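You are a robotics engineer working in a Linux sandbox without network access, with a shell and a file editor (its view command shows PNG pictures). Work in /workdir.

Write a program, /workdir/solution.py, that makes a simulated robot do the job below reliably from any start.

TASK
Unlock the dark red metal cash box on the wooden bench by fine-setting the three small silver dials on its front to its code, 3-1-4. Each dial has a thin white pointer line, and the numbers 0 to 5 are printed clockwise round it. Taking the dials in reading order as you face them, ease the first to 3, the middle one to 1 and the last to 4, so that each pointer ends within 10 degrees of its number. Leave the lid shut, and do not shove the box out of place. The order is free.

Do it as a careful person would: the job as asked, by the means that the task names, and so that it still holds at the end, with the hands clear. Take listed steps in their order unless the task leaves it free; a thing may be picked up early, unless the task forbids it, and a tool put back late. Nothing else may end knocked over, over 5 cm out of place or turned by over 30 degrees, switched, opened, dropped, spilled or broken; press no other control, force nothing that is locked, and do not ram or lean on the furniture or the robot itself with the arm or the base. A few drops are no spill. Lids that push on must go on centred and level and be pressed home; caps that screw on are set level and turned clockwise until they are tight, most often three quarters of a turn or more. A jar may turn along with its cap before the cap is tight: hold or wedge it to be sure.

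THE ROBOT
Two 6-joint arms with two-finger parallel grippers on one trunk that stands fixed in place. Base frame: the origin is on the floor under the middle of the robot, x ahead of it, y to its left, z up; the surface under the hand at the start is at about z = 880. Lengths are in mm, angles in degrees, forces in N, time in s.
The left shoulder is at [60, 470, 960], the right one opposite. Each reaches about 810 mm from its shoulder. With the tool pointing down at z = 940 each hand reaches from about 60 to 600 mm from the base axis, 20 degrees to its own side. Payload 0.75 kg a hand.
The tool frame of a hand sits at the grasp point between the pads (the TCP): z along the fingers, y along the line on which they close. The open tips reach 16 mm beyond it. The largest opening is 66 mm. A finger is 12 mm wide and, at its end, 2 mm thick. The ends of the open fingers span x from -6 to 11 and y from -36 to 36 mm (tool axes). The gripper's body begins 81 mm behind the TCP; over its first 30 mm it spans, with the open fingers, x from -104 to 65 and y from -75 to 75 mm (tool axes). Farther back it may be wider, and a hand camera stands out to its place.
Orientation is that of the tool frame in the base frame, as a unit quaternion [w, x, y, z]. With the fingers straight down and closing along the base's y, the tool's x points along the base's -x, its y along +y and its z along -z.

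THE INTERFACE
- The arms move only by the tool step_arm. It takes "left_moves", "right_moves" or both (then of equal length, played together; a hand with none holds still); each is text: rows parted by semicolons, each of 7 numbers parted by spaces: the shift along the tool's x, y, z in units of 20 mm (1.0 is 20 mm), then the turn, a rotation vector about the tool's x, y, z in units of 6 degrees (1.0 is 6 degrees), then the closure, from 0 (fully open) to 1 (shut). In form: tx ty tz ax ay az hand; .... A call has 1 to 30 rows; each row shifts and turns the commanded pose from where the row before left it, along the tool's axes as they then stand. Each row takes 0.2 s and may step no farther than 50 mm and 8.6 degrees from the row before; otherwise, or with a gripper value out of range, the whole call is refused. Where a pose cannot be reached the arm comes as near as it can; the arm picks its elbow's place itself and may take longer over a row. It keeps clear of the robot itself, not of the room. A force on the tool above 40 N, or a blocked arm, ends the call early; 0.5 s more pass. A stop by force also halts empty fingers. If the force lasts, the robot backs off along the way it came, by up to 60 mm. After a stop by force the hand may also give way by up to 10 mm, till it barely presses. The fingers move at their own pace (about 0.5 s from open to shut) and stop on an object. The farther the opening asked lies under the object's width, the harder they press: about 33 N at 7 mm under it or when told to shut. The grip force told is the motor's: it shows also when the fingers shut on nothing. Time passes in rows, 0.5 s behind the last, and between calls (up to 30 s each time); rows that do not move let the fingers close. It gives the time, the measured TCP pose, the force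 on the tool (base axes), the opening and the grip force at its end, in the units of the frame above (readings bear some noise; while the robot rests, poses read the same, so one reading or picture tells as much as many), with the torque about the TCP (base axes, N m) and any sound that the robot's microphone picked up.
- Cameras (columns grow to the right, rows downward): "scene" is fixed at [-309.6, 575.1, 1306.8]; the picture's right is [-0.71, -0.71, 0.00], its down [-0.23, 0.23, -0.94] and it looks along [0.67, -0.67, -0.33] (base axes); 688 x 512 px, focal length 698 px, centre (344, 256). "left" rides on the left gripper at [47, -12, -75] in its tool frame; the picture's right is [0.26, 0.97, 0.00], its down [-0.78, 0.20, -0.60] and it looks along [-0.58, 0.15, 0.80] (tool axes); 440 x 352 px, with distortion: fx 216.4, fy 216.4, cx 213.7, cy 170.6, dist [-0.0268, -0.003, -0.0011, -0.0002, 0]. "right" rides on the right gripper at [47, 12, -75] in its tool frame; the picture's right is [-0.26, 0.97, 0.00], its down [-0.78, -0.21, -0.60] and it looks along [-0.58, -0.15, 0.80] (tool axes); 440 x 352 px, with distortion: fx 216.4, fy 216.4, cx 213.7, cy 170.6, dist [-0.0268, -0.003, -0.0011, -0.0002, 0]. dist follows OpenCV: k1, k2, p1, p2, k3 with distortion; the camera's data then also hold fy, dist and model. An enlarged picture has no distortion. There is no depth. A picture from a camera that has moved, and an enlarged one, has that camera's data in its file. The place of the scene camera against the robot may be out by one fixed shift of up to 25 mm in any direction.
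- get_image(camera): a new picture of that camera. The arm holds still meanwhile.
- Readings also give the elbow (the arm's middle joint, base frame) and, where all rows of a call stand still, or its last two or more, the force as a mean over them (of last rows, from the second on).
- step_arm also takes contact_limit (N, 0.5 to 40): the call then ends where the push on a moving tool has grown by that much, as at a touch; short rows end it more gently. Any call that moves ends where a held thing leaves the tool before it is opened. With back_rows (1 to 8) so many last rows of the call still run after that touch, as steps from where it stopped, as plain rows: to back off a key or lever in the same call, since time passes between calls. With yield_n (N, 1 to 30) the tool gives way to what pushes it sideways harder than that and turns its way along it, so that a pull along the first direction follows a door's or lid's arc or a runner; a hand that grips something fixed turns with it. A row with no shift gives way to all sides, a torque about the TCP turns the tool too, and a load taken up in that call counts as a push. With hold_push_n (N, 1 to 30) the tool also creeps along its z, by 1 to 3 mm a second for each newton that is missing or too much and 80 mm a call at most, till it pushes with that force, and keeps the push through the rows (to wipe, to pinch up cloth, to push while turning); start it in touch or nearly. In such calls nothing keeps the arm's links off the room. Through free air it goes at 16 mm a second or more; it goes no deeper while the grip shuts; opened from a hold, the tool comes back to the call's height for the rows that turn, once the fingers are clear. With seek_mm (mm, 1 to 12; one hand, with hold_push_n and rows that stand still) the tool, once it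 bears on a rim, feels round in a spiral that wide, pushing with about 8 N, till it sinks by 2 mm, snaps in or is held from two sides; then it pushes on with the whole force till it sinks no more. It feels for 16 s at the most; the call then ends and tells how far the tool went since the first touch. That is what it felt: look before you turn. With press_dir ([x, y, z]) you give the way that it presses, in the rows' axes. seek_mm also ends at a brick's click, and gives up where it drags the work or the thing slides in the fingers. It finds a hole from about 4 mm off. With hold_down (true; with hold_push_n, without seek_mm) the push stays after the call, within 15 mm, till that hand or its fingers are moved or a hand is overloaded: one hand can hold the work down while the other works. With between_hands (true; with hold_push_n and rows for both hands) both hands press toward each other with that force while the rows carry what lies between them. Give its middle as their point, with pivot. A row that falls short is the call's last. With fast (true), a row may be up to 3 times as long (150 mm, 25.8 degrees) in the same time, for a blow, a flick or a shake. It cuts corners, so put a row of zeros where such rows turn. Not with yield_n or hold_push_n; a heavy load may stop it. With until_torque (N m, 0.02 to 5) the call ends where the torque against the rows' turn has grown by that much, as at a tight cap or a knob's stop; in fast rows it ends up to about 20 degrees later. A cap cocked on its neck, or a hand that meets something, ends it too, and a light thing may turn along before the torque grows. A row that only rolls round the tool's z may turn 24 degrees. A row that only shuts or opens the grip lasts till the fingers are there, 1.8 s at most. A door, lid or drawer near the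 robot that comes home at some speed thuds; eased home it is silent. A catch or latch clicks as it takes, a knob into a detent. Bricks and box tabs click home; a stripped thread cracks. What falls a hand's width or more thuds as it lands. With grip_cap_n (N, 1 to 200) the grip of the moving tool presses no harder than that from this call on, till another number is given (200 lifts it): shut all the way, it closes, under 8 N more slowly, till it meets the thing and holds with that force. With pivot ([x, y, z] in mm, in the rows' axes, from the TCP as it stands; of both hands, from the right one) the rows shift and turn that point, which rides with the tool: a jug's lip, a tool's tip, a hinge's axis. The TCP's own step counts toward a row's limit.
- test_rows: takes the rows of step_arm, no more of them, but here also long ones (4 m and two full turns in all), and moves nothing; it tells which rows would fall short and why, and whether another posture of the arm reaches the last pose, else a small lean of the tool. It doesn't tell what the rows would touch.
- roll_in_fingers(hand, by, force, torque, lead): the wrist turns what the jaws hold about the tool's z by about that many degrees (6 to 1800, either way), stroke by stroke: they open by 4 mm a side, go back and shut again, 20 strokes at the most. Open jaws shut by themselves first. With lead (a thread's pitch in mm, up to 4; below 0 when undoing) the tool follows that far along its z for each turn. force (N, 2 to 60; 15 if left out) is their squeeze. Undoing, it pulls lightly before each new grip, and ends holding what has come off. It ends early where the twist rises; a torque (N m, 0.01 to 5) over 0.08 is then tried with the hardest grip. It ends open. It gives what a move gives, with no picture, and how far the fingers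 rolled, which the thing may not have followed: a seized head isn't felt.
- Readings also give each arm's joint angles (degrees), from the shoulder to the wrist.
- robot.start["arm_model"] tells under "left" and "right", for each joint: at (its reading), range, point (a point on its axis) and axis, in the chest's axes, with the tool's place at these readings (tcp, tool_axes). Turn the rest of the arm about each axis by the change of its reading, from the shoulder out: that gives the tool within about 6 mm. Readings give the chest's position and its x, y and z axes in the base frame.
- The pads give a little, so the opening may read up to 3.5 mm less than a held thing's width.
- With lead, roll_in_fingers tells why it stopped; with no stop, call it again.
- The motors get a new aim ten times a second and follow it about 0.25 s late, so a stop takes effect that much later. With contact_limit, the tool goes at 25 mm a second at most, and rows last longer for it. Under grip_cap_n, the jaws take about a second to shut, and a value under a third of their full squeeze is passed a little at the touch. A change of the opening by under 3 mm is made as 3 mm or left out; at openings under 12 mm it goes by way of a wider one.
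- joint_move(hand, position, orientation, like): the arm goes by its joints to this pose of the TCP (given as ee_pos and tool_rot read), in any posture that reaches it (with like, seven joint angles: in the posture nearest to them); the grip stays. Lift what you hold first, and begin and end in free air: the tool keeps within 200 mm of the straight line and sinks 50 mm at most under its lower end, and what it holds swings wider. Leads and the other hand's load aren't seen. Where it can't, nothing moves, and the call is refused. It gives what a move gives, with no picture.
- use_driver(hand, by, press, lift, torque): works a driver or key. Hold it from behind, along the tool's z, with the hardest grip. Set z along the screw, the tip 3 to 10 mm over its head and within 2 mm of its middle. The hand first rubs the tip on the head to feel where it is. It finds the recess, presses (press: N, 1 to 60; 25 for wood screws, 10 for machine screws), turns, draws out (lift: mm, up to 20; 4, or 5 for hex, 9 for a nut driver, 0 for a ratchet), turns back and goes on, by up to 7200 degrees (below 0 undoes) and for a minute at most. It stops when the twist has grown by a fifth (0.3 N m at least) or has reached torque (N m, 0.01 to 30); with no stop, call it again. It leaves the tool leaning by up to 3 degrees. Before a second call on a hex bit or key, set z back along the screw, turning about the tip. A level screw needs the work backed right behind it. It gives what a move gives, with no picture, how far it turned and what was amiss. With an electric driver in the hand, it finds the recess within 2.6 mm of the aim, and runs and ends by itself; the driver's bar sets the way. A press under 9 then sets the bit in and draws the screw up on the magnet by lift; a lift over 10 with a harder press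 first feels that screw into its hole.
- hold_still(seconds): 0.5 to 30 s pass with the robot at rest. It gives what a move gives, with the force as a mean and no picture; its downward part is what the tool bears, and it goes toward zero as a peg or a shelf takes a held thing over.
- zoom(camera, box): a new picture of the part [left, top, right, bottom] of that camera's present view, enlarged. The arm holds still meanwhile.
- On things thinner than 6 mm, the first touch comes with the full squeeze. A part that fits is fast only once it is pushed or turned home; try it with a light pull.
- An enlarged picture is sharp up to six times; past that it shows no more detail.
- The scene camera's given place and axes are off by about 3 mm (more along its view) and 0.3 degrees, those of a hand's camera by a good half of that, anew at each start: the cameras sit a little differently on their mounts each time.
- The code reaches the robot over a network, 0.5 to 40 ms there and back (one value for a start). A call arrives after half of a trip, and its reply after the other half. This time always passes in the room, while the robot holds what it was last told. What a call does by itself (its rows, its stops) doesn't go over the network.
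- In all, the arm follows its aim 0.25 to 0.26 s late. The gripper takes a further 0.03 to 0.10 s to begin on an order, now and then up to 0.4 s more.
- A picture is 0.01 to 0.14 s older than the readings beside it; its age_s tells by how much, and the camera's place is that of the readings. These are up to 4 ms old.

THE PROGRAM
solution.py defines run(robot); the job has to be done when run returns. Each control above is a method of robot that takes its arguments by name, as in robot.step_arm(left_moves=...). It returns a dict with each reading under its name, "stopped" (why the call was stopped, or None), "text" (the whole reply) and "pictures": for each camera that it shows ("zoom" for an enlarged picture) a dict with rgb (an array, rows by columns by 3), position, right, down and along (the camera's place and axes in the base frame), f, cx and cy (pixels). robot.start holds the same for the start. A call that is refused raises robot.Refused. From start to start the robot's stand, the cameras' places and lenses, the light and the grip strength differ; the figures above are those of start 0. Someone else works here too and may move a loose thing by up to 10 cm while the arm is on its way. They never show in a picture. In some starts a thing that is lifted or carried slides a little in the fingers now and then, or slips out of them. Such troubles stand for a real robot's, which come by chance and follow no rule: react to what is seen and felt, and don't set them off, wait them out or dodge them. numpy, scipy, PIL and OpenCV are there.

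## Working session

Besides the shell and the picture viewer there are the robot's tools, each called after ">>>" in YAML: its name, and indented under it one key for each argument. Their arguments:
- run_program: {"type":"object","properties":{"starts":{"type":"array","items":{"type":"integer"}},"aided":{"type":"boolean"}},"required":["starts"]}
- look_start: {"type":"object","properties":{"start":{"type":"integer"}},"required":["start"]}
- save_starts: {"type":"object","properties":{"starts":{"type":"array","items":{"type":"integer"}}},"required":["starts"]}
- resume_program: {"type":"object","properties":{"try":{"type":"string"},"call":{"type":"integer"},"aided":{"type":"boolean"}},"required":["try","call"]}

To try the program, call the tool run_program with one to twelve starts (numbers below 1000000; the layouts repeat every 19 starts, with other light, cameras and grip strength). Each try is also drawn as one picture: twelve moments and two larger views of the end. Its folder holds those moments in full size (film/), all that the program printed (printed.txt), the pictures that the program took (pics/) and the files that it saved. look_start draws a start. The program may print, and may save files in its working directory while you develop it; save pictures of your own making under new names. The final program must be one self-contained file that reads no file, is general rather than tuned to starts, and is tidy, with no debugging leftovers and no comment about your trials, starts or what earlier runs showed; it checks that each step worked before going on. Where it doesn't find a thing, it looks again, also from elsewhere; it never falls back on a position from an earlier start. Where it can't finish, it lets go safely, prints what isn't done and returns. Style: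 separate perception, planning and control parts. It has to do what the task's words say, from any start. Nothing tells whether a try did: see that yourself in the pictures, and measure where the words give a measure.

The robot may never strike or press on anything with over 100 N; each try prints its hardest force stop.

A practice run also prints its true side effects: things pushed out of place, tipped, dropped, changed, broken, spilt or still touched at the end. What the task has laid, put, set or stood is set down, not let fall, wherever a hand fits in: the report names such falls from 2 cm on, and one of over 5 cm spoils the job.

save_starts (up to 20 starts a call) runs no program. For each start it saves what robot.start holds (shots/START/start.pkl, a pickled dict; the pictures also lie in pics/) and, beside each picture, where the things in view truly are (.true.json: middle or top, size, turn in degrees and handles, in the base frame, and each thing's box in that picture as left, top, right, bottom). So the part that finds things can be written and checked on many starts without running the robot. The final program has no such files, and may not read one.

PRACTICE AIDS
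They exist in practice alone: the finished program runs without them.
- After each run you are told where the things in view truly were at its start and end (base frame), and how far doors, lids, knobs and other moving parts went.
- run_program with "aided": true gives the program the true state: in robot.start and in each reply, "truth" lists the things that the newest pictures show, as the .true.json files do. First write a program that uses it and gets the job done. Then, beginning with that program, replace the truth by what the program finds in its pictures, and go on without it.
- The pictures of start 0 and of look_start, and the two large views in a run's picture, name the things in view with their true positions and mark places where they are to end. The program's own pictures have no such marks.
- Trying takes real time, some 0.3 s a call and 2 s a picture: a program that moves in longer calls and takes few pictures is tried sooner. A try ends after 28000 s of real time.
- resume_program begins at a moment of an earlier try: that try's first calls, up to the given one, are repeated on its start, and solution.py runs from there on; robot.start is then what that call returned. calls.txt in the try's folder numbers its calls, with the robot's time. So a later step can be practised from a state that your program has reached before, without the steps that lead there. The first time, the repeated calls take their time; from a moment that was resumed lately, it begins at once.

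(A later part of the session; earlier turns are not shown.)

```bash
cd /workdir && wc -l sol.py && cat sol.py
```

```text
670 sol.py
"""Sets the three dials of the cash box to its code.

A hand camera finds the box front by its knobs and numerals and reads each pointer. The
fingertips pinch a knob's rim from in front and slightly above, and the wrist alone rolls it
in short strokes, so that the arm does not drag the box.

Lengths are in mm and angles in degrees. Panel axes: x into the box, y to the left, z up,
from the foot of the middle dial. Dial angles count clockwise from straight up.
"""
import itertools
from dataclasses import dataclass

import cv2
import numpy as np
from scipy import ndimage
from scipy.optimize import least_squares
from scipy.spatial.transform import Rotation

CODE = (3, 1, 4)
DIAL_NAMES = ("first", "middle", "last")
BENCH_Z = 880.0

# The box
BOX_DEPTH = 160.0
DIAL_HEIGHT = 40.0
DIAL_FEET = np.array([[0.0, 72.0, 0.0], [0.0, 0.0, 0.0], [0.0, -72.0, 0.0]])
NUMERAL_ANGLES = np.linspace(-125.0, 125.0, 6)
NUMERAL_RING = 22.1
KNOB_RADIUS, KNOB_ROUNDING = 13.1, 5.5
KNOB_RIM_OUT, KNOB_FACE_OUT = 13.5, 19.0
POINTER_SPAN, POINTER_WIDTH = (3.2, 10.0), 2.2
DBG = []

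# The gripper; the fingertip's outline is in tool axes, with y counted outward from its pad
FULL_OPENING = 66.0
FINGERTIP = np.array([[10.05, 11.25, 2.0], [8.77, 0.0, 15.86], [-1.66, 0.0, 15.86], [-8.78, 1.97, -4.0]])
PINCH_POINT = np.array([1.5, 0.0, 10.0])


class Trouble(Exception):
    """A step did not work as it should."""


@dataclass
class Pose:
    pos: np.ndarray
    rot: np.ndarray

    def apply(self, points):
        return self.pos + np.asarray(points) @ self.rot.T

    def undo(self, points):
        return (np.asarray(points) - self.pos) @ self.rot


def turned(axis, degrees):
    return Rotation.from_euler(axis, degrees, degrees=True).as_matrix()


def turn_between(rot_a, rot_b):
    """The rotation vector from a to b in a's axes, in degrees."""
    return Rotation.from_matrix(rot_a.T @ rot_b).as_rotvec(degrees=True)


# ---------------------------------------------------------------- perception

class View:
    """A picture without distortion, with its camera."""

    def __init__(self, picture, shift=(0.0, 0.0, 0.0)):
        axes = Rotation.from_matrix(np.column_stack([picture[k] for k in ("right", "down", "along")])).as_matrix()
        self.pose = Pose(np.asarray(picture["position"], float) + axes @ shift, axes)
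        self.focal = np.array([picture["f"], picture.get("fy", picture["f"])], float)
        self.centre = np.array([picture["cx"], picture["cy"]], float) - 0.5
        rgb = np.ascontiguousarray(picture["rgb"])
        if np.any(picture.get("dist", 0)):
            lens = np.array([[self.focal[0], 0, self.centre[0]], [0, self.focal[1], self.centre[1]], [0, 0, 1]])
            rgb = cv2.undistort(rgb, lens, np.asarray(picture["dist"], float))
        self.size = np.array(rgb.shape[1::-1])
        self.r, self.g, self.b = cv2.GaussianBlur(rgb.astype(np.float32), (0, 0), 0.7).transpose(2, 0, 1)
        self.redness = (self.r - self.g) / (self.r + self.g + 6)
        self.red = (self.redness > 0.3) & (self.r > 1.25 * self.b)
        self.pale = (self.redness < 0.28) & (self.g > 25)

    def pixels(self, local):
        return self.centre + self.focal * local[..., :2] / np.maximum(local[..., 2:], 1.0)

    def project(self, points):
        return self.pixels(self.pose.undo(points))

    def rays(self, pixels):
        flat = (np.asarray(pixels) - self.centre) / self.focal
        return np.concatenate([flat, np.ones_like(flat[..., :1])], axis=-1) @ self.pose.rot.T

    def px_per_mm(self, point):
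        return self.focal[0] / max(self.pose.undo(point)[2], 1.0)

    def shows(self, pixels):
        return np.all((pixels >= 0) & (pixels <= self.size - 1), axis=-1)


def sample(image, pixels):
    return ndimage.map_coordinates(np.asarray(image, np.float32), [pixels[..., 1], pixels[..., 0]],
                                   order=1, mode="nearest")


def disc(radius):
    size = 2 * max(int(round(radius)), 1) + 1
    return cv2.getStructuringElement(cv2.MORPH_ELLIPSE, (size, size))


def on_dial(dial, angle, radius, out=0.0):
    """Panel coordinates of points round a dial's axis."""
    angle, radius, out = np.broadcast_arrays(np.radians(angle), radius, out)
    return DIAL_FEET[dial] + np.stack([-out, -radius * np.sin(angle), radius * np.cos(angle)], axis=-1)


def knob_middle(dial):
    return on_dial(dial, 0.0, 0.0, KNOB_RIM_OUT)


def guess_box_front(view):
    """A rough place for the middle dial from the largest dark red patch on the bench, or None."""
    crimson = view.red & (view.b > view.g - 0.05 * view.r) & (view.r > 45)
    labels, _ = ndimage.label(cv2.morphologyEx(crimson.astype(np.uint8), cv2.MORPH_OPEN, disc(2)))
    areas = np.bincount(labels.ravel())[1:]
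    for label in np.argsort(-areas)[:4]:
        ray = view.rays(np.argwhere(labels == label + 1).mean(0)[::-1])
        if ray[2] > -0.05:
            continue
        middle = view.pose.pos + ray * (BENCH_Z + 1.5 * DIAL_HEIGHT - view.pose.pos[2]) / ray[2]
        breadth = np.sqrt(areas[label]) / view.px_per_mm(middle)
        if breadth > 0.35 * BOX_DEPTH and 200 < middle[0] < 750 and abs(middle[1]) < 500:
            return np.array([middle[0] - 0.4 * BOX_DEPTH, middle[1], BENCH_Z + DIAL_HEIGHT])
    return None


def patches_on_red(view, mask, least_area):
    """Yields the pixels of each whole patch of the mask that has red paint round it."""
    labels, _ = ndimage.label(mask)
    for label, box in enumerate(ndimage.find_objects(labels), 1):
        if any(side.start == 0 or side.stop == end for side, end in zip(box, mask.shape)):
            continue
        box = tuple(slice(max(side.start - 5, 0), side.stop + 5) for side in box)
        patch = labels[box] == label
        if patch.sum() < least_area:
            continue
        patch = ndimage.binary_fill_holes(patch)
        ring = ndimage.binary_dilation(patch, iterations=4) & ~ndimage.binary_dilation(patch, iterations=2)
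        if view.red[box][ring].mean() > 0.5:
            yield np.argwhere(patch)[:, ::-1] + (box[1].start, box[0].start)


def find_knobs(view, least_radius):
    """Centre and radius, in pixels, of each round pale patch on red."""
    mask = cv2.morphologyEx(view.pale.astype(np.uint8), cv2.MORPH_OPEN, disc(least_radius))
    knobs = []
    for pixels in patches_on_red(view, mask, 3 * least_radius ** 2):
        narrow, wide = np.sqrt(np.linalg.eigvalsh(np.cov(pixels.T)))
        if narrow > 0.55 * wide:
            knobs.append((pixels.mean(0), np.sqrt(len(pixels) / np.pi)))
    return knobs


def knob_outline(view, panel, dial, search):
    """Points where a knob borders on red paint, within this distance of its expected place, or None."""
    middle = panel.apply(knob_middle(dial))
    scale, centre = view.px_per_mm(middle), view.project(middle)
    spokes = view.project(panel.apply(on_dial(dial, np.arange(0, 360, 7.5), KNOB_RADIUS, KNOB_RIM_OUT))) - centre
    outward = spokes / np.linalg.norm(spokes, axis=1, keepdims=True) * scale
    redness = cv2.GaussianBlur(view.redness, (0, 0), 0.25 * scale)

    steps = np.arange(-search, search + 0.1, 0.8) * scale
    shifts = np.stack(np.meshgrid(steps, steps), axis=-1).reshape(-1, 1, 2)
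    rings = np.concatenate([centre + shifts + size * spokes for size in (0.88, 0.94, 1.0, 1.06, 1.13)])
    contrast = np.clip(sample(redness, rings + 0.9 * outward) - sample(redness, rings - 0.9 * outward), -0.1, 0.2)
    ring = rings[contrast.mean(axis=1).argmax()]

    lines = ring[:, None] + outward[:, None] * np.arange(-2.5, 2.51, 0.05)[:, None]
    profile = sample(redness, lines)
    rise = ndimage.gaussian_filter1d(sample(view.r - 1.5 * view.g, lines), 3, axis=1, order=1)
    edge = lines[np.arange(len(lines)), rise.argmax(axis=1)]
    plain = (profile[:, -15:].mean(axis=1) - profile[:, :15].mean(axis=1) > 0.1) & view.shows(edge)
    return edge[plain] if plain.mean() > 0.5 else None


def find_numerals(view, px_per_mm):
    """Centres of the small pale marks on red."""
    kernel = disc(2.0 * px_per_mm)
    ink = cv2.morphologyEx(view.g, cv2.MORPH_TOPHAT, kernel)
    mask = (ink > 0.45 * cv2.dilate(ink, kernel)) & (ink > 12) & (ink > 0.3 * view.g)
    marks = [pixels.mean(0) for pixels in patches_on_red(view, mask, 5 * px_per_mm ** 2)
             if 4 < np.ptp(pixels, axis=0).max() / px_per_mm < 13]
    return np.reshape(marks, (-1, 2))


def spot_panel(view):
    """A rough panel pose from three like knobs in a level row, or None."""
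    knobs = []
    for centre, radius in find_knobs(view, 4):
        ray = view.rays(centre)
        depth = view.focal[0] * KNOB_RADIUS / radius * np.sqrt(np.linalg.norm(ray))
        knobs.append((ray, depth))
    middles = np.array([knob_middle(dial) for dial in range(3)])
    best_cost, best = 25.0, None
    for row in itertools.permutations(sorted(knobs, key=lambda knob: knob[1])[:7], 3):
        rays, depths = (np.array(part) for part in zip(*row))
        rough = view.pose.pos + rays * depths[:, None]
        left = rough[0] - rough[2]
        if np.cross(rays[1], left)[2] < 0 or np.abs(np.linalg.norm(np.diff(rough, axis=0), axis=1) - 72).max() > 35:
            continue
        level = turned("z", np.degrees(np.arctan2(-left[0], left[1])))

        def pose(x):
            return Pose(rough[1] + x[:3], level @ turned("zx", x[3:]))

        def misfit(x):
            local = view.pose.undo(pose(x).apply(middles))
            seen = (rays @ view.pose.rot)[:, :2]
            return np.concatenate([((local[:, :2] - seen * local[:, 2:]) / 1.5).ravel(),
                                   (local[:, 2] / depths - 1) / 0.06, [x[4] / 4]])

        fit = least_squares(misfit, np.zeros(5))
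        if 2 * fit.cost < best_cost:
            best_cost, best = 2 * fit.cost, pose(fit.x)
    return best


def rim_misfit(view, panel, dial, outline):
    """How far the rays through these pixels pass from the knob's rounded rim."""
    rays = view.rays(outline) @ panel.rot
    eye = panel.undo(view.pose.pos) - knob_middle(dial)
    across = (eye - rays * eye[0] / rays[:, :1])[:, 1:]
    radius = np.linalg.norm(across, axis=1)
    outward = (rays[:, 1:] * across).sum(1) / radius
    return (radius - KNOB_RADIUS + KNOB_ROUNDING) * rays[:, 0] / np.hypot(rays[:, 0], outward) - KNOB_ROUNDING


def fit_panel(view, guess, dials, least_numerals, turn_doubt, search=16.0):
    """The panel pose that fits these dials' knobs and numerals near the guess, or None."""
    anchor = np.mean([knob_middle(dial) for dial in dials], axis=0)
    scale = view.px_per_mm(guess.apply(anchor))
    outlines = {dial: knob_outline(view, guess, dial, search) for dial in dials}
    if any(outline is None for outline in outlines.values()):
        return None
    marks = find_numerals(view, scale)
    numerals = np.concatenate([on_dial(dial, NUMERAL_ANGLES, NUMERAL_RING) for dial in range(3)])

    def pose(x):
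        rot = guess.rot @ Rotation.from_rotvec(x[3:], degrees=True).as_matrix()
        return Pose(guess.apply(anchor) + x[:3] - rot @ anchor, rot)

    def rim(x):
        return np.concatenate([rim_misfit(view, pose(x), dial, outline) for dial, outline in outlines.items()])

    def misfit(x, model, seen):
        off = (view.project(pose(x).apply(model)) - seen) / scale
        return np.concatenate([rim(x) / 0.5, off.ravel() / 0.25, x[3:] / turn_doubt])

    def matches(x, within):
        if not len(marks):
            return numerals[:0], marks
        expected = view.project(pose(x).apply(numerals))
        gaps = np.linalg.norm(expected[:, None] - marks, axis=2)
        clear = [np.abs(rim_misfit(view, pose(x), index // 6, pixel[None]))[0] > 3.0
                 for index, pixel in enumerate(expected)]
        found = (gaps.min(1) < within * scale) & clear
        return numerals[found], marks[gaps.argmin(1)[found]]

    x = least_squares(misfit, np.zeros(6), args=(numerals[:0], marks[:0]), loss="soft_l1").x
    for within in (6.0, 2.5, 1.2):
        x = least_squares(misfit, x, args=matches(x, within), loss="soft_l1").x
    if len(matches(x, 1.2)[0]) < least_numerals or np.median(np.abs(rim(x))) > 0.6:
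        return None
    return pose(x)


def read_pointer(view, panel, dial):
    """The angle of the line on a knob's face, from its two sharp edges, or None where none stands out."""
    step = 0.1
    angles = np.arange(-180.0, 180.0, 1.0)
    offsets = np.arange(-2.6, 2.61, step)
    along = on_dial(dial, angles[:, None, None], np.linspace(*POINTER_SPAN, 24), KNOB_FACE_OUT)
    sideways = on_dial(dial, angles[:, None, None] + 90, offsets[:, None]) - DIAL_FEET[dial]
    pixels = view.project(panel.apply(along + sideways))
    across = np.stack([sample(np.log(colour + 15), pixels).mean(axis=2) for colour in (view.r, view.g, view.b)])
    sharp, soft = (ndimage.gaussian_filter1d(across, width / step, axis=2, order=1) for width in (0.15, 0.6))
    edge = np.sqrt(np.linalg.norm(sharp - soft, axis=0))
    half = int(round(POINTER_WIDTH / 2 / step))
    pairs = (edge[:, :-2 * half] + edge[:, 2 * half:]) * np.exp(-0.5 * (offsets[half:-half] / 2.5) ** 2)
    score = ndimage.gaussian_filter1d(pairs.max(axis=1) ** 2, 1.5, mode="wrap")
    best = angles[score.argmax()]
    rival = score[np.abs((angles - best + 180) % 360 - 180) > 35].max()
    DBG.append(score.max() / rival)
    return best if score.max() > 2.5 * rival else None


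def find_camera_shift(view, mount, opening):
    """How far a hand camera truly sits from its given place, in its own axes, or None.

    The dark outlines of both fingertips are laid over the picture. The mount is the camera's
    given pose in the tool frame.
    """
    share = np.linspace(0.2, 0.85, 8)[:, None]
    points, normals = [], []
    for side in (-1, 1):
        corners = mount.undo((FINGERTIP + (0, opening / 2, 0)) * (1, side, 1))
        for a, b in zip(corners[:-1], corners[1:]):
            way = view.pixels(b) - view.pixels(a)
            points.append(a + share * (b - a))
            normals.append(np.tile(side * np.array([-way[1], way[0]]) / np.linalg.norm(way), (len(share), 1)))
    points, normals = np.vstack(points), np.vstack(normals)
    scale = view.focal[0] / points[:, 2].mean()
    light = np.sqrt(np.maximum(view.r, view.g) + 10)

    grid = np.stack(np.meshgrid(np.arange(-8, 8.1, 0.8), np.arange(-8, 8.1, 0.8), np.arange(-8, 8.1, 2.0)), axis=-1)
    shifts = grid.reshape(-1, 3)
    pixels = view.pixels(points - shifts[:, None])
    contrast = sample(light, pixels + 0.7 * scale * normals) - sample(light, pixels - 0.7 * scale * normals)
    shift = shifts[np.clip(contrast, -2, 3).mean(axis=1).argmax()]
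    for reach in (1.5, 0.8):
        steps = np.arange(-reach * scale, reach * scale, 0.1)
        lines = view.pixels(points - shift)[:, None] + normals[:, None] * steps[:, None]
        rise = ndimage.gaussian_filter1d(sample(light ** 2, lines), 6, axis=1, order=1)
        edge = lines[np.arange(len(lines)), rise.argmax(axis=1)]
        fit = least_squares(lambda s: ((edge - view.pixels(points - s)) * normals).sum(1) / scale,
< truncated lines 329-337 >
...-1.0}
TRAVEL_Z = BENCH_Z + 215.0
PINCH_TILT = 28.0
STAND_OFF = 55.0
APPROACH_OPENING = 42.0
LONGEST_STROKE = 28.0
GRIP_FORCE = 12.0
AIM_WITHIN, ACCEPT_WITHIN, ALLOWED_ERROR = 2.5, 5.0, 10.0
PINCH_WITHIN = np.array([1.5, 0.6, 1.2])
VIEWPOINTS = np.array([[0.0, 0.0, 0.0], [-20.0, 20.0, 20.0], [-20.0, -20.0, 20.0]])


def pointing(tilt, roll=0.0):
    """The tool pointing along x and this far downward, its camera underneath."""
    return turned("y", 90.0 + tilt) @ turned("z", roll)


def rest_pose(side):
    return Pose(np.array([250.0, 330.0 * SIDES[side], TRAVEL_Z]), pointing(90.0))


def survey_pose(front):
    """Above the box's height, with all dials in the part of the picture that the fingers leave free."""
    return Pose(np.array([max(front[0] - 160.0, 150.0), front[1], BENCH_Z + 185.0]), pointing(49.0))


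def search_spots():
    return [np.array([x, y, BENCH_Z + DIAL_HEIGHT]) for x in (330.0, 450.0) for y in (20.0, 170.0, 320.0, -130.0, -280.0)]


def pinch_pose(panel, dial, roll=0.0, back=0.0):
    rot = panel.rot @ pointing(PINCH_TILT, roll)
    return Pose(panel.apply(knob_middle(dial)) - rot @ (PINCH_POINT + (0.0, 0.0, back)), rot)


def stroke_for(error):
    """The dial's turn and the wrist's roll for the next of the equal strokes that cover this angle."""
    turn = error / np.ceil(abs(error) / LONGEST_STROKE)
    return turn, 2 * np.degrees(np.arctan(np.tan(np.radians(turn / 2)) / np.cos(np.radians(PINCH_TILT))))


def dial_error(dial, angle):
    """The clockwise turn that is still needed; it never leads through the gap between 5 and 0."""
    return NUMERAL_ANGLES[CODE[dial]] - ((angle + 180.0) % 360.0 - 180.0)


class Reach:
    """How far an arm has to stretch for a pose."""

    def __init__(self, model, chest):
        shoulder, elbow, wrist = (np.array(model["point"][joint]) for joint in (1, 3, 5))
        self.shoulder = shoulder + chest
        self.arm = np.linalg.norm(elbow - shoulder) + np.linalg.norm(wrist - elbow)
        self.hand = np.linalg.norm(np.array(model["tcp"]) - wrist)

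    def stretch(self, pose):
        return np.linalg.norm(pose.apply([0.0, 0.0, -self.hand]) - self.shoulder) / self.arm


# ------------------------------------------------------------------- control

class Hand:
    """One arm with its gripper and camera."""

    def __init__(self, robot, side):
        self.robot, self.side = robot, side
        self.reach = Reach(robot.start["arm_model"][side], np.array(robot.start["chest position"]))
        self.take_readings(robot.start)
        self.closure = 0.0
        self.lens = View(robot.start["pictures"][side])
        self.mount = Pose(self.pose.undo(self.lens.pose.pos), self.pose.rot.T @ self.lens.pose.rot)
        self.camera_shift = np.zeros(3)
        self.calibrated = False

    def take_readings(self, reply):
        w, x, y, z = reply[self.side + "_tool_rot"]
        self.pose = Pose(np.array(reply[self.side + "_ee_pos"], float), Rotation.from_quat([x, y, z, w]).as_matrix())
        self.opening = reply[self.side + "_gripper_width"]
        self.grip_force = reply[self.side + "_grip_force"]

    def play(self, steps, **options):
        """Runs steps of a shift in mm and a turn in degrees, both in tool axes."""
        for first in range(0, len(steps), 30):
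            rows = [np.concatenate([step[:3] / 20.0, step[3:] / 6.0, [self.closure]]) for step in steps[first:first + 30]]
            text = "; ".join(" ".join(f"{value:.4f}" for value in row) for row in rows)
            reply = self.robot.step_arm(**{self.side + "_moves": text}, **options)
            self.take_readings(reply)
            if reply["stopped"]:
                raise Trouble(f"the {self.side} arm was stopped: {reply['stopped']}")

    def move(self, goal, pace=25.0):
        """Shifts the command in a straight line by what lies between the measured pose and the goal."""
        shift, turn = self.pose.undo(goal.pos), turn_between(self.pose.rot, goal.rot)
        count = int(max(np.linalg.norm(shift) / pace, np.linalg.norm(turn) / 6.0)) + 1
        self.play([np.concatenate([Rotation.from_rotvec(-turn * row / count, degrees=True).apply(shift), turn]) / count
                   for row in range(count)])

    def settle(self, goal, within, pace=25.0, tries=14):
        """Moves until the pinch point is within these distances, in tool axes, of its place at the goal."""
        for _ in range(tries):
            if self.is_at(goal, within):
                return
            self.move(goal, pace)
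        if not self.is_at(goal, 2 * np.asarray(within)):
            raise Trouble(f"the {self.side} hand does not get to its place")

    def is_at(self, goal, within):
        off = goal.undo(self.pose.apply(PINCH_POINT)) - PINCH_POINT
        return np.all(np.abs(off) <= within) and np.linalg.norm(turn_between(self.pose.rot, goal.rot)) < 3.0

    def roll(self, degrees, pace):
        count = int(abs(degrees) / pace) + 1
        self.play([np.array([0, 0, 0, 0, 0, degrees / count])] * count)

    def set_opening(self, opening):
        """Moves the fingers and waits till they are there or hold something."""
        self.closure = 1.0 - opening / FULL_OPENING
        for _ in range(3):
            self.play([np.zeros(6)] * 2, grip_cap_n=GRIP_FORCE)
            if abs(self.opening - opening) < 3 or (opening == 0 and self.grip_force > GRIP_FORCE / 2):
                return
        raise Trouble(f"the {self.side} fingers stay at {self.opening:.0f} mm")

    def picture(self):
        return View(self.robot.get_image(camera=self.side)["pictures"][self.side], self.camera_shift)

    def close_up(self, points):
        """An enlarged picture of the part of the view that holds these points."""
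        pixels = self.lens.pixels(self.mount.undo(self.pose.undo(points)) - self.camera_shift)
        size = self.lens.size
        span = size * np.clip((np.ptp(pixels, axis=0) / size).max(), 1 / 6, 1.0)
        corner = np.clip((pixels.min(0) + pixels.max(0) - span) / 2, 0, size - span)
        box = [float(value) for value in np.concatenate([np.ceil(corner), np.floor(corner + span)])]
        return View(self.robot.zoom(camera=self.side, box=box)["pictures"]["zoom"], self.camera_shift)

    def calibrate(self):
        """Corrects the camera's place by the fingertips in its picture, unless that is done."""
        if self.calibrated:
            return
        tips = [(x, side * (self.opening / 2 + 10), FINGERTIP[1, 2]) for x in (-20, 20) for side in (-1, 1)]
        shift = find_camera_shift(self.close_up(self.pose.apply(tips)), self.mount, self.opening)
        if shift is not None:
            self.camera_shift, self.calibrated = shift, True

    def rise(self):
        if self.pose.pos[2] < TRAVEL_Z - 50:
            self.move(Pose(np.append(self.pose.pos[:2], TRAVEL_Z - 20), self.pose.rot))


class Job:
    """Finds the box, sets the dials and checks them."""

    def __init__(self, robot):
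        self.robot = robot
        self.hands = {side: Hand(robot, side) for side in SIDES}
        self.hand = None
        self.panel = None
        self.errors = [None] * 3

    def take_hand_for(self, goal):
        """Keeps the working hand if it reaches the goal with ease, else changes to the nearer one."""
        if self.hand and self.hand.reach.stretch(goal) < 0.94:
            return False
        best = min(self.hands.values(), key=lambda hand: hand.reach.stretch(goal))
        if best is self.hand:
            return False
        for hand in self.hands.values():
            if hand is not best:
                self.put_away(hand)
        self.hand = best
        return True

    def put_away(self, hand):
        if hand is self.hand:
            self.let_go()
        hand.rise()
        hand.move(rest_pose(hand.side))

    def let_go(self):
        """Opens the fingers and draws them back if they are near a dial."""
        hand = self.hand
        if hand.closure > 1.0 - APPROACH_OPENING / FULL_OPENING:
            hand.set_opening(APPROACH_OPENING)
        if self.panel is not None and hand.pose.pos[2] < BENCH_Z + 130:
            ahead = self.panel.undo(hand.pose.apply(PINCH_POINT))[0] + KNOB_RIM_OUT
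            back = STAND_OFF + ahead / np.cos(np.radians(PINCH_TILT))
            if back > 5:
                hand.move(Pose(hand.pose.apply([0.0, 0.0, -back]), hand.pose.rot), pace=10.0)
        if hand.closure > 0:
            hand.set_opening(FULL_OPENING)

    def survey_from(self, front, keep_hand=False):
        """Looks at the whole box front from above this spot; tells whether it was found."""
        goal = survey_pose(front)
        if not keep_hand:
            self.take_hand_for(goal)
        self.let_go()
        self.hand.rise()
        self.hand.move(goal)
        self.hand.calibrate()
        rough = spot_panel(self.hand.picture())
        if rough is None:
            return False
        row = np.concatenate([on_dial(dial, np.arange(0, 360, 45), 36.0) for dial in range(3)])
        panel = fit_panel(self.hand.close_up(rough.apply(row)), rough, range(3), least_numerals=6, turn_doubt=8.0)
        if panel is not None:
            self.panel = panel
        return panel is not None

    def find_box(self):
        """Looks where the box was last seen, where the scene camera puts it, and then along the bench."""
        if self.panel is not None and self.survey_from(self.panel.pos):
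            return
        guess = guess_box_front(View(self.robot.get_image(camera="scene")["pictures"]["scene"]))
        for spot in ([] if guess is None else [guess]) + search_spots():
            if self.survey_from(spot):
                return
        raise Trouble("the dials are not to be found")

    def look_at(self, dial, least_numerals, turn_doubt):
        """Updates the panel pose from a close-up of one dial; gives that picture, or None without a fit."""
        for _ in range(2):
            view = self.hand.close_up(self.panel.apply(on_dial(dial, np.arange(0, 360, 45), 34.0)))
            panel = fit_panel(view, self.panel, [dial], least_numerals, turn_doubt)
            if panel is not None:
                self.panel = panel
                return view
        return None

    def needed_turn(self, view, dial):
        angle = None if view is None else read_pointer(view, self.panel, dial)
        return None if angle is None else dial_error(dial, angle)

    def inspect(self, dial):
        """Reads a dial against its numerals from a little way off, changing the viewpoint if need be."""
        self.errors[dial] = None
        for aside in VIEWPOINTS:
            goal = pinch_pose(self.panel, dial, back=STAND_OFF)
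            self.hand.settle(Pose(goal.pos + self.panel.rot @ aside, goal.rot), within=6.0, pace=15.0)
            self.hand.calibrate()
            view = self.look_at(dial, least_numerals=4, turn_doubt=4.0)
            self.errors[dial] = self.needed_turn(view, dial)
            if self.errors[dial] is not None:
                return self.errors[dial]
        raise Trouble(f"the {DIAL_NAMES[dial]} dial cannot be read where it was")

    def look_between_fingers(self, dial):
        view = self.look_at(dial, least_numerals=0, turn_doubt=0.7)
        if view is None:
            raise Trouble(f"the {DIAL_NAMES[dial]} dial is not between the fingers")
        return view

    def line_up(self, dial, roll):
        """Brings the open fingertips evenly beside the knob's rim, checked by eye."""
        for _ in range(5):
            self.hand.settle(pinch_pose(self.panel, dial, roll), PINCH_WITHIN, pace=4.0)
            self.look_between_fingers(dial)
            if self.hand.is_at(pinch_pose(self.panel, dial, roll), 1.5 * PINCH_WITHIN):
                return
        raise Trouble(f"the fingers do not line up with the {DIAL_NAMES[dial]} dial")

    def stroke(self, roll):
        hand = self.hand
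        hand.set_opening(0.0)
        if abs(hand.opening - 2 * KNOB_RADIUS) > 5:
            raise Trouble(f"the fingers closed to {hand.opening:.0f} mm, not on a knob")
        hand.roll(roll, pace=4.0)
        hand.set_opening(APPROACH_OPENING)

    def turn(self, dial, error):
        """Goes in to a dial, turns it stroke by stroke with a look after each, and backs off."""
        self.errors[dial] = None
        self.hand.set_opening(APPROACH_OPENING)
        self.hand.settle(pinch_pose(self.panel, dial, -stroke_for(error)[1] / 2, back=20.0), within=3.0, pace=10.0)
        self.look_between_fingers(dial)
        for _ in range(int(abs(error) / LONGEST_STROKE) + 3):
            turn, roll = stroke_for(error)
            self.line_up(dial, -roll / 2)
            self.stroke(roll)
            expected = error - turn
            seen = self.needed_turn(self.look_between_fingers(dial), dial)
            error = expected if seen is None else seen
            if abs(error) <= AIM_WITHIN or abs(error - expected) > LONGEST_STROKE:
                break
        self.let_go()

    def set_dial(self, dial):
        if self.take_hand_for(pinch_pose(self.panel, dial)) and not self.survey_from(self.panel.pos, keep_hand=True):
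            raise Trouble("the other hand does not see the dials")
        error = self.inspect(dial)
        for _ in range(3):
            if abs(error) <= ACCEPT_WITHIN:
                return
            self.turn(dial, error)
            error = self.inspect(dial)

    def check_all(self):
        """Reads the dials once more with the whole row in view, where none can be taken for another."""
        self.find_box()
        for dial in range(3):
            error = self.needed_turn(self.look_at(dial, least_numerals=2, turn_doubt=0.7), dial)
            if error is not None and abs(error) > ALLOWED_ERROR:
                self.errors[dial] = error

    def undone(self):
        return [dial for dial, error in enumerate(self.errors) if error is None or abs(error) > ACCEPT_WITHIN]

    def work(self):
        for _ in range(6):
            try:
                self.find_box()
                for dial in sorted(self.undone(), key=lambda d: self.hand.reach.stretch(pinch_pose(self.panel, d))):
                    self.set_dial(dial)
                self.check_all()
                if not self.undone():
                    return
            except (Trouble, self.robot.Refused) as trouble:
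                print(f"Looking afresh: {trouble}.")

    def finish(self):
        try:
            if self.hand:
                self.put_away(self.hand)
        except (Trouble, self.robot.Refused) as trouble:
            print(f"NOT DONE: the hand is not back at rest: {trouble}.")
        for dial, error in enumerate(self.errors):
            state = "not checked" if error is None else f"{abs(error):.0f} degrees from {CODE[dial]}"
            print(f"{'NOT DONE: ' if dial in self.undone() else ''}{DIAL_NAMES[dial]} dial {state}")


def run(robot):
    job = Job(robot)
    try:
        job.work()
    finally:
        job.finish()
```

```bash
cd /workdir && ls && ls runs/008 runs/008/* | head -60 && cat dev_tail.py
```

```text
ba.pkl
dev_tail.py
mont.py
per.py
pics
probe_views.py
runs
shots
sol.py
solution.py
start0
t1.py
t2.py
t3.py
t4.py
t5.py
t6.py
t7.py
t8.py
tab.py


# ---- development wrapper
import pickle as _pk, os as _os
_run = run
_LOG = []
def _say(*a):
    with open('log.txt', 'a') as f: print(*a, file=f)
def _truth(r):
    T = {t['name']: t for t in r.get('truth', [])}
    b = T.get('craft fair cash box', {})
    return f"box {b.get('centre')} {b.get('yaw')} tilt {b.get('tilt')} dials {[T.get('craft fair cash box %s wheel' % k, {}).get('now') for k in ('left', 'middle', 'right')]}"
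class _Spy:
    def __init__(self, robot):
        self._r = robot; self.start = robot.start; self.Refused = robot.Refused; self.n = 0
    def __getattr__(self, name):
        def call(**kw):
            r = getattr(self._r, name)(**kw); self.n += 1
            if name == 'step_arm':
                h = 'left' if 'left_moves' in kw else 'right'
                rows = np.array([[float(v) for v in q.split()] for q in kw[h + '_moves'].split(';')])
                extra = [l for l in r['text'].split('\n') if not l.startswith(('left', 'right', 'chest', 'clock'))]
                _say(self.n, r['clock'], h[0], len(rows), (rows[:, :3].sum(0) * 20).round(1), (rows[:, 3:6].sum(0) * 6).round(1), rows[-1, 6], '->', r[h + '_ee_pos'], 'F', r[h + '_force'], 'w', r[h + '_gripper_width'], r[h + '_grip_force'], 'j', r[h + '_joint angles'], r['stopped'] or '', extra or '')
            else:
                _say(self.n, name, kw.get('camera'), _truth(r))
            return r
        return call
_look = Job.look_at
def _look2(self, dial, *a, **k):
    before = self.panel
    v = _look(self, dial, *a, **k)
    _say('   LOOK', dial, v is not None, 'knob in tool', self.hand.pose.undo(self.panel.apply(knob_middle(dial))).round(1), 'moved', (self.panel.apply(knob_middle(dial)) - before.apply(knob_middle(dial))).round(1), 'rot', turn_between(np.eye(3), self.panel.rot).round(1))
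    _LOG.append(('look', self.robot.n, dial, a, k, (before.pos, before.rot), (self.panel.pos, self.panel.rot), self.hand.camera_shift, None))
    return v
Job.look_at = _look2
_need = Job.needed_turn
def _need2(self, view, dial):
    e = _need(self, view, dial); _say('   READ', dial, e, round(globals().get('DBG', [0])[-1], 1) if view else None); return e
Job.needed_turn = _need2
_cal = Hand.calibrate
def _cal2(self):
    if self.calibrated: return
    _cal(self); _say('   CAL', self.side, self.calibrated, (self.mount.rot @ self.camera_shift).round(2))
Hand.calibrate = _cal2
def run(robot):
    try:
        _run(_Spy(robot))
    finally:
        _pk.dump(_LOG, open('log.pkl', 'wb'))ls: cannot access 'runs/008': No such file or directory
ls: cannot access 'runs/008/*': No such file or directory
```

```bash
cd /workdir && sed -n 322,342p sol.py; ls runs; ls runs/* | tail -60
```

```text
        steps = np.arange(-reach * scale, reach * scale, 0.1)
        lines = view.pixels(points - shift)[:, None] + normals[:, None] * steps[:, None]
        rise = ndimage.gaussian_filter1d(sample(light ** 2, lines), 6, axis=1, order=1)
        edge = lines[np.arange(len(lines)), rise.argmax(axis=1)]
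        fit = least_squares(lambda s: ((edge - view.pixels(points - s)) * normals).sum(1) / scale,
                            shift, loss="cauchy", f_scale=0.15)
        shift = fit.x
    on_edge = (np.abs(fit.fun) < 0.25).reshape(2, -1).mean(axis=1)
    return shift if on_edge.min() > 0.6 else None


# ------------------------------------------------------------------ planning

SIDES = {"left": 1.0, "right": -1.0}
TRAVEL_Z = BENCH_Z + 215.0
PINCH_TILT = 28.0
STAND_OFF = 55.0
APPROACH_OPENING = 42.0
LONGEST_STROKE = 28.0
GRIP_FORCE = 12.0
AIM_WITHIN, ACCEPT_WITHIN, ALLOWED_ERROR = 2.5, 5.0, 10.0
002_start1
003_start1
004_start0
004_start15
004_start16
004_start3
004_start7
004_start8
005_start16
005_start8
006_start7
007_start0
008_start0
008_start16
008_start8
printed.txt
solution.py

runs/005_start8:
calls.txt
film
film.png
log.pkl
pics
printed.txt
solution.py

runs/006_start7:
calls.txt
film
film.png
log.pkl
pics
printed.txt
solution.py

runs/007_start0:
calls.txt
film
film.png
log.pkl
log.txt
pics
printed.txt
solution.py

runs/008_start0:
calls.txt
film
film.png
log.pkl
log.txt
pics
printed.txt
solution.py

runs/008_start16:
calls.txt
film
film.png
log.pkl
log.txt
pics
printed.txt
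solution.py

runs/008_start8:
calls.txt
film
film.png
log.pkl
log.txt
pics
printed.txt
solution.py
```

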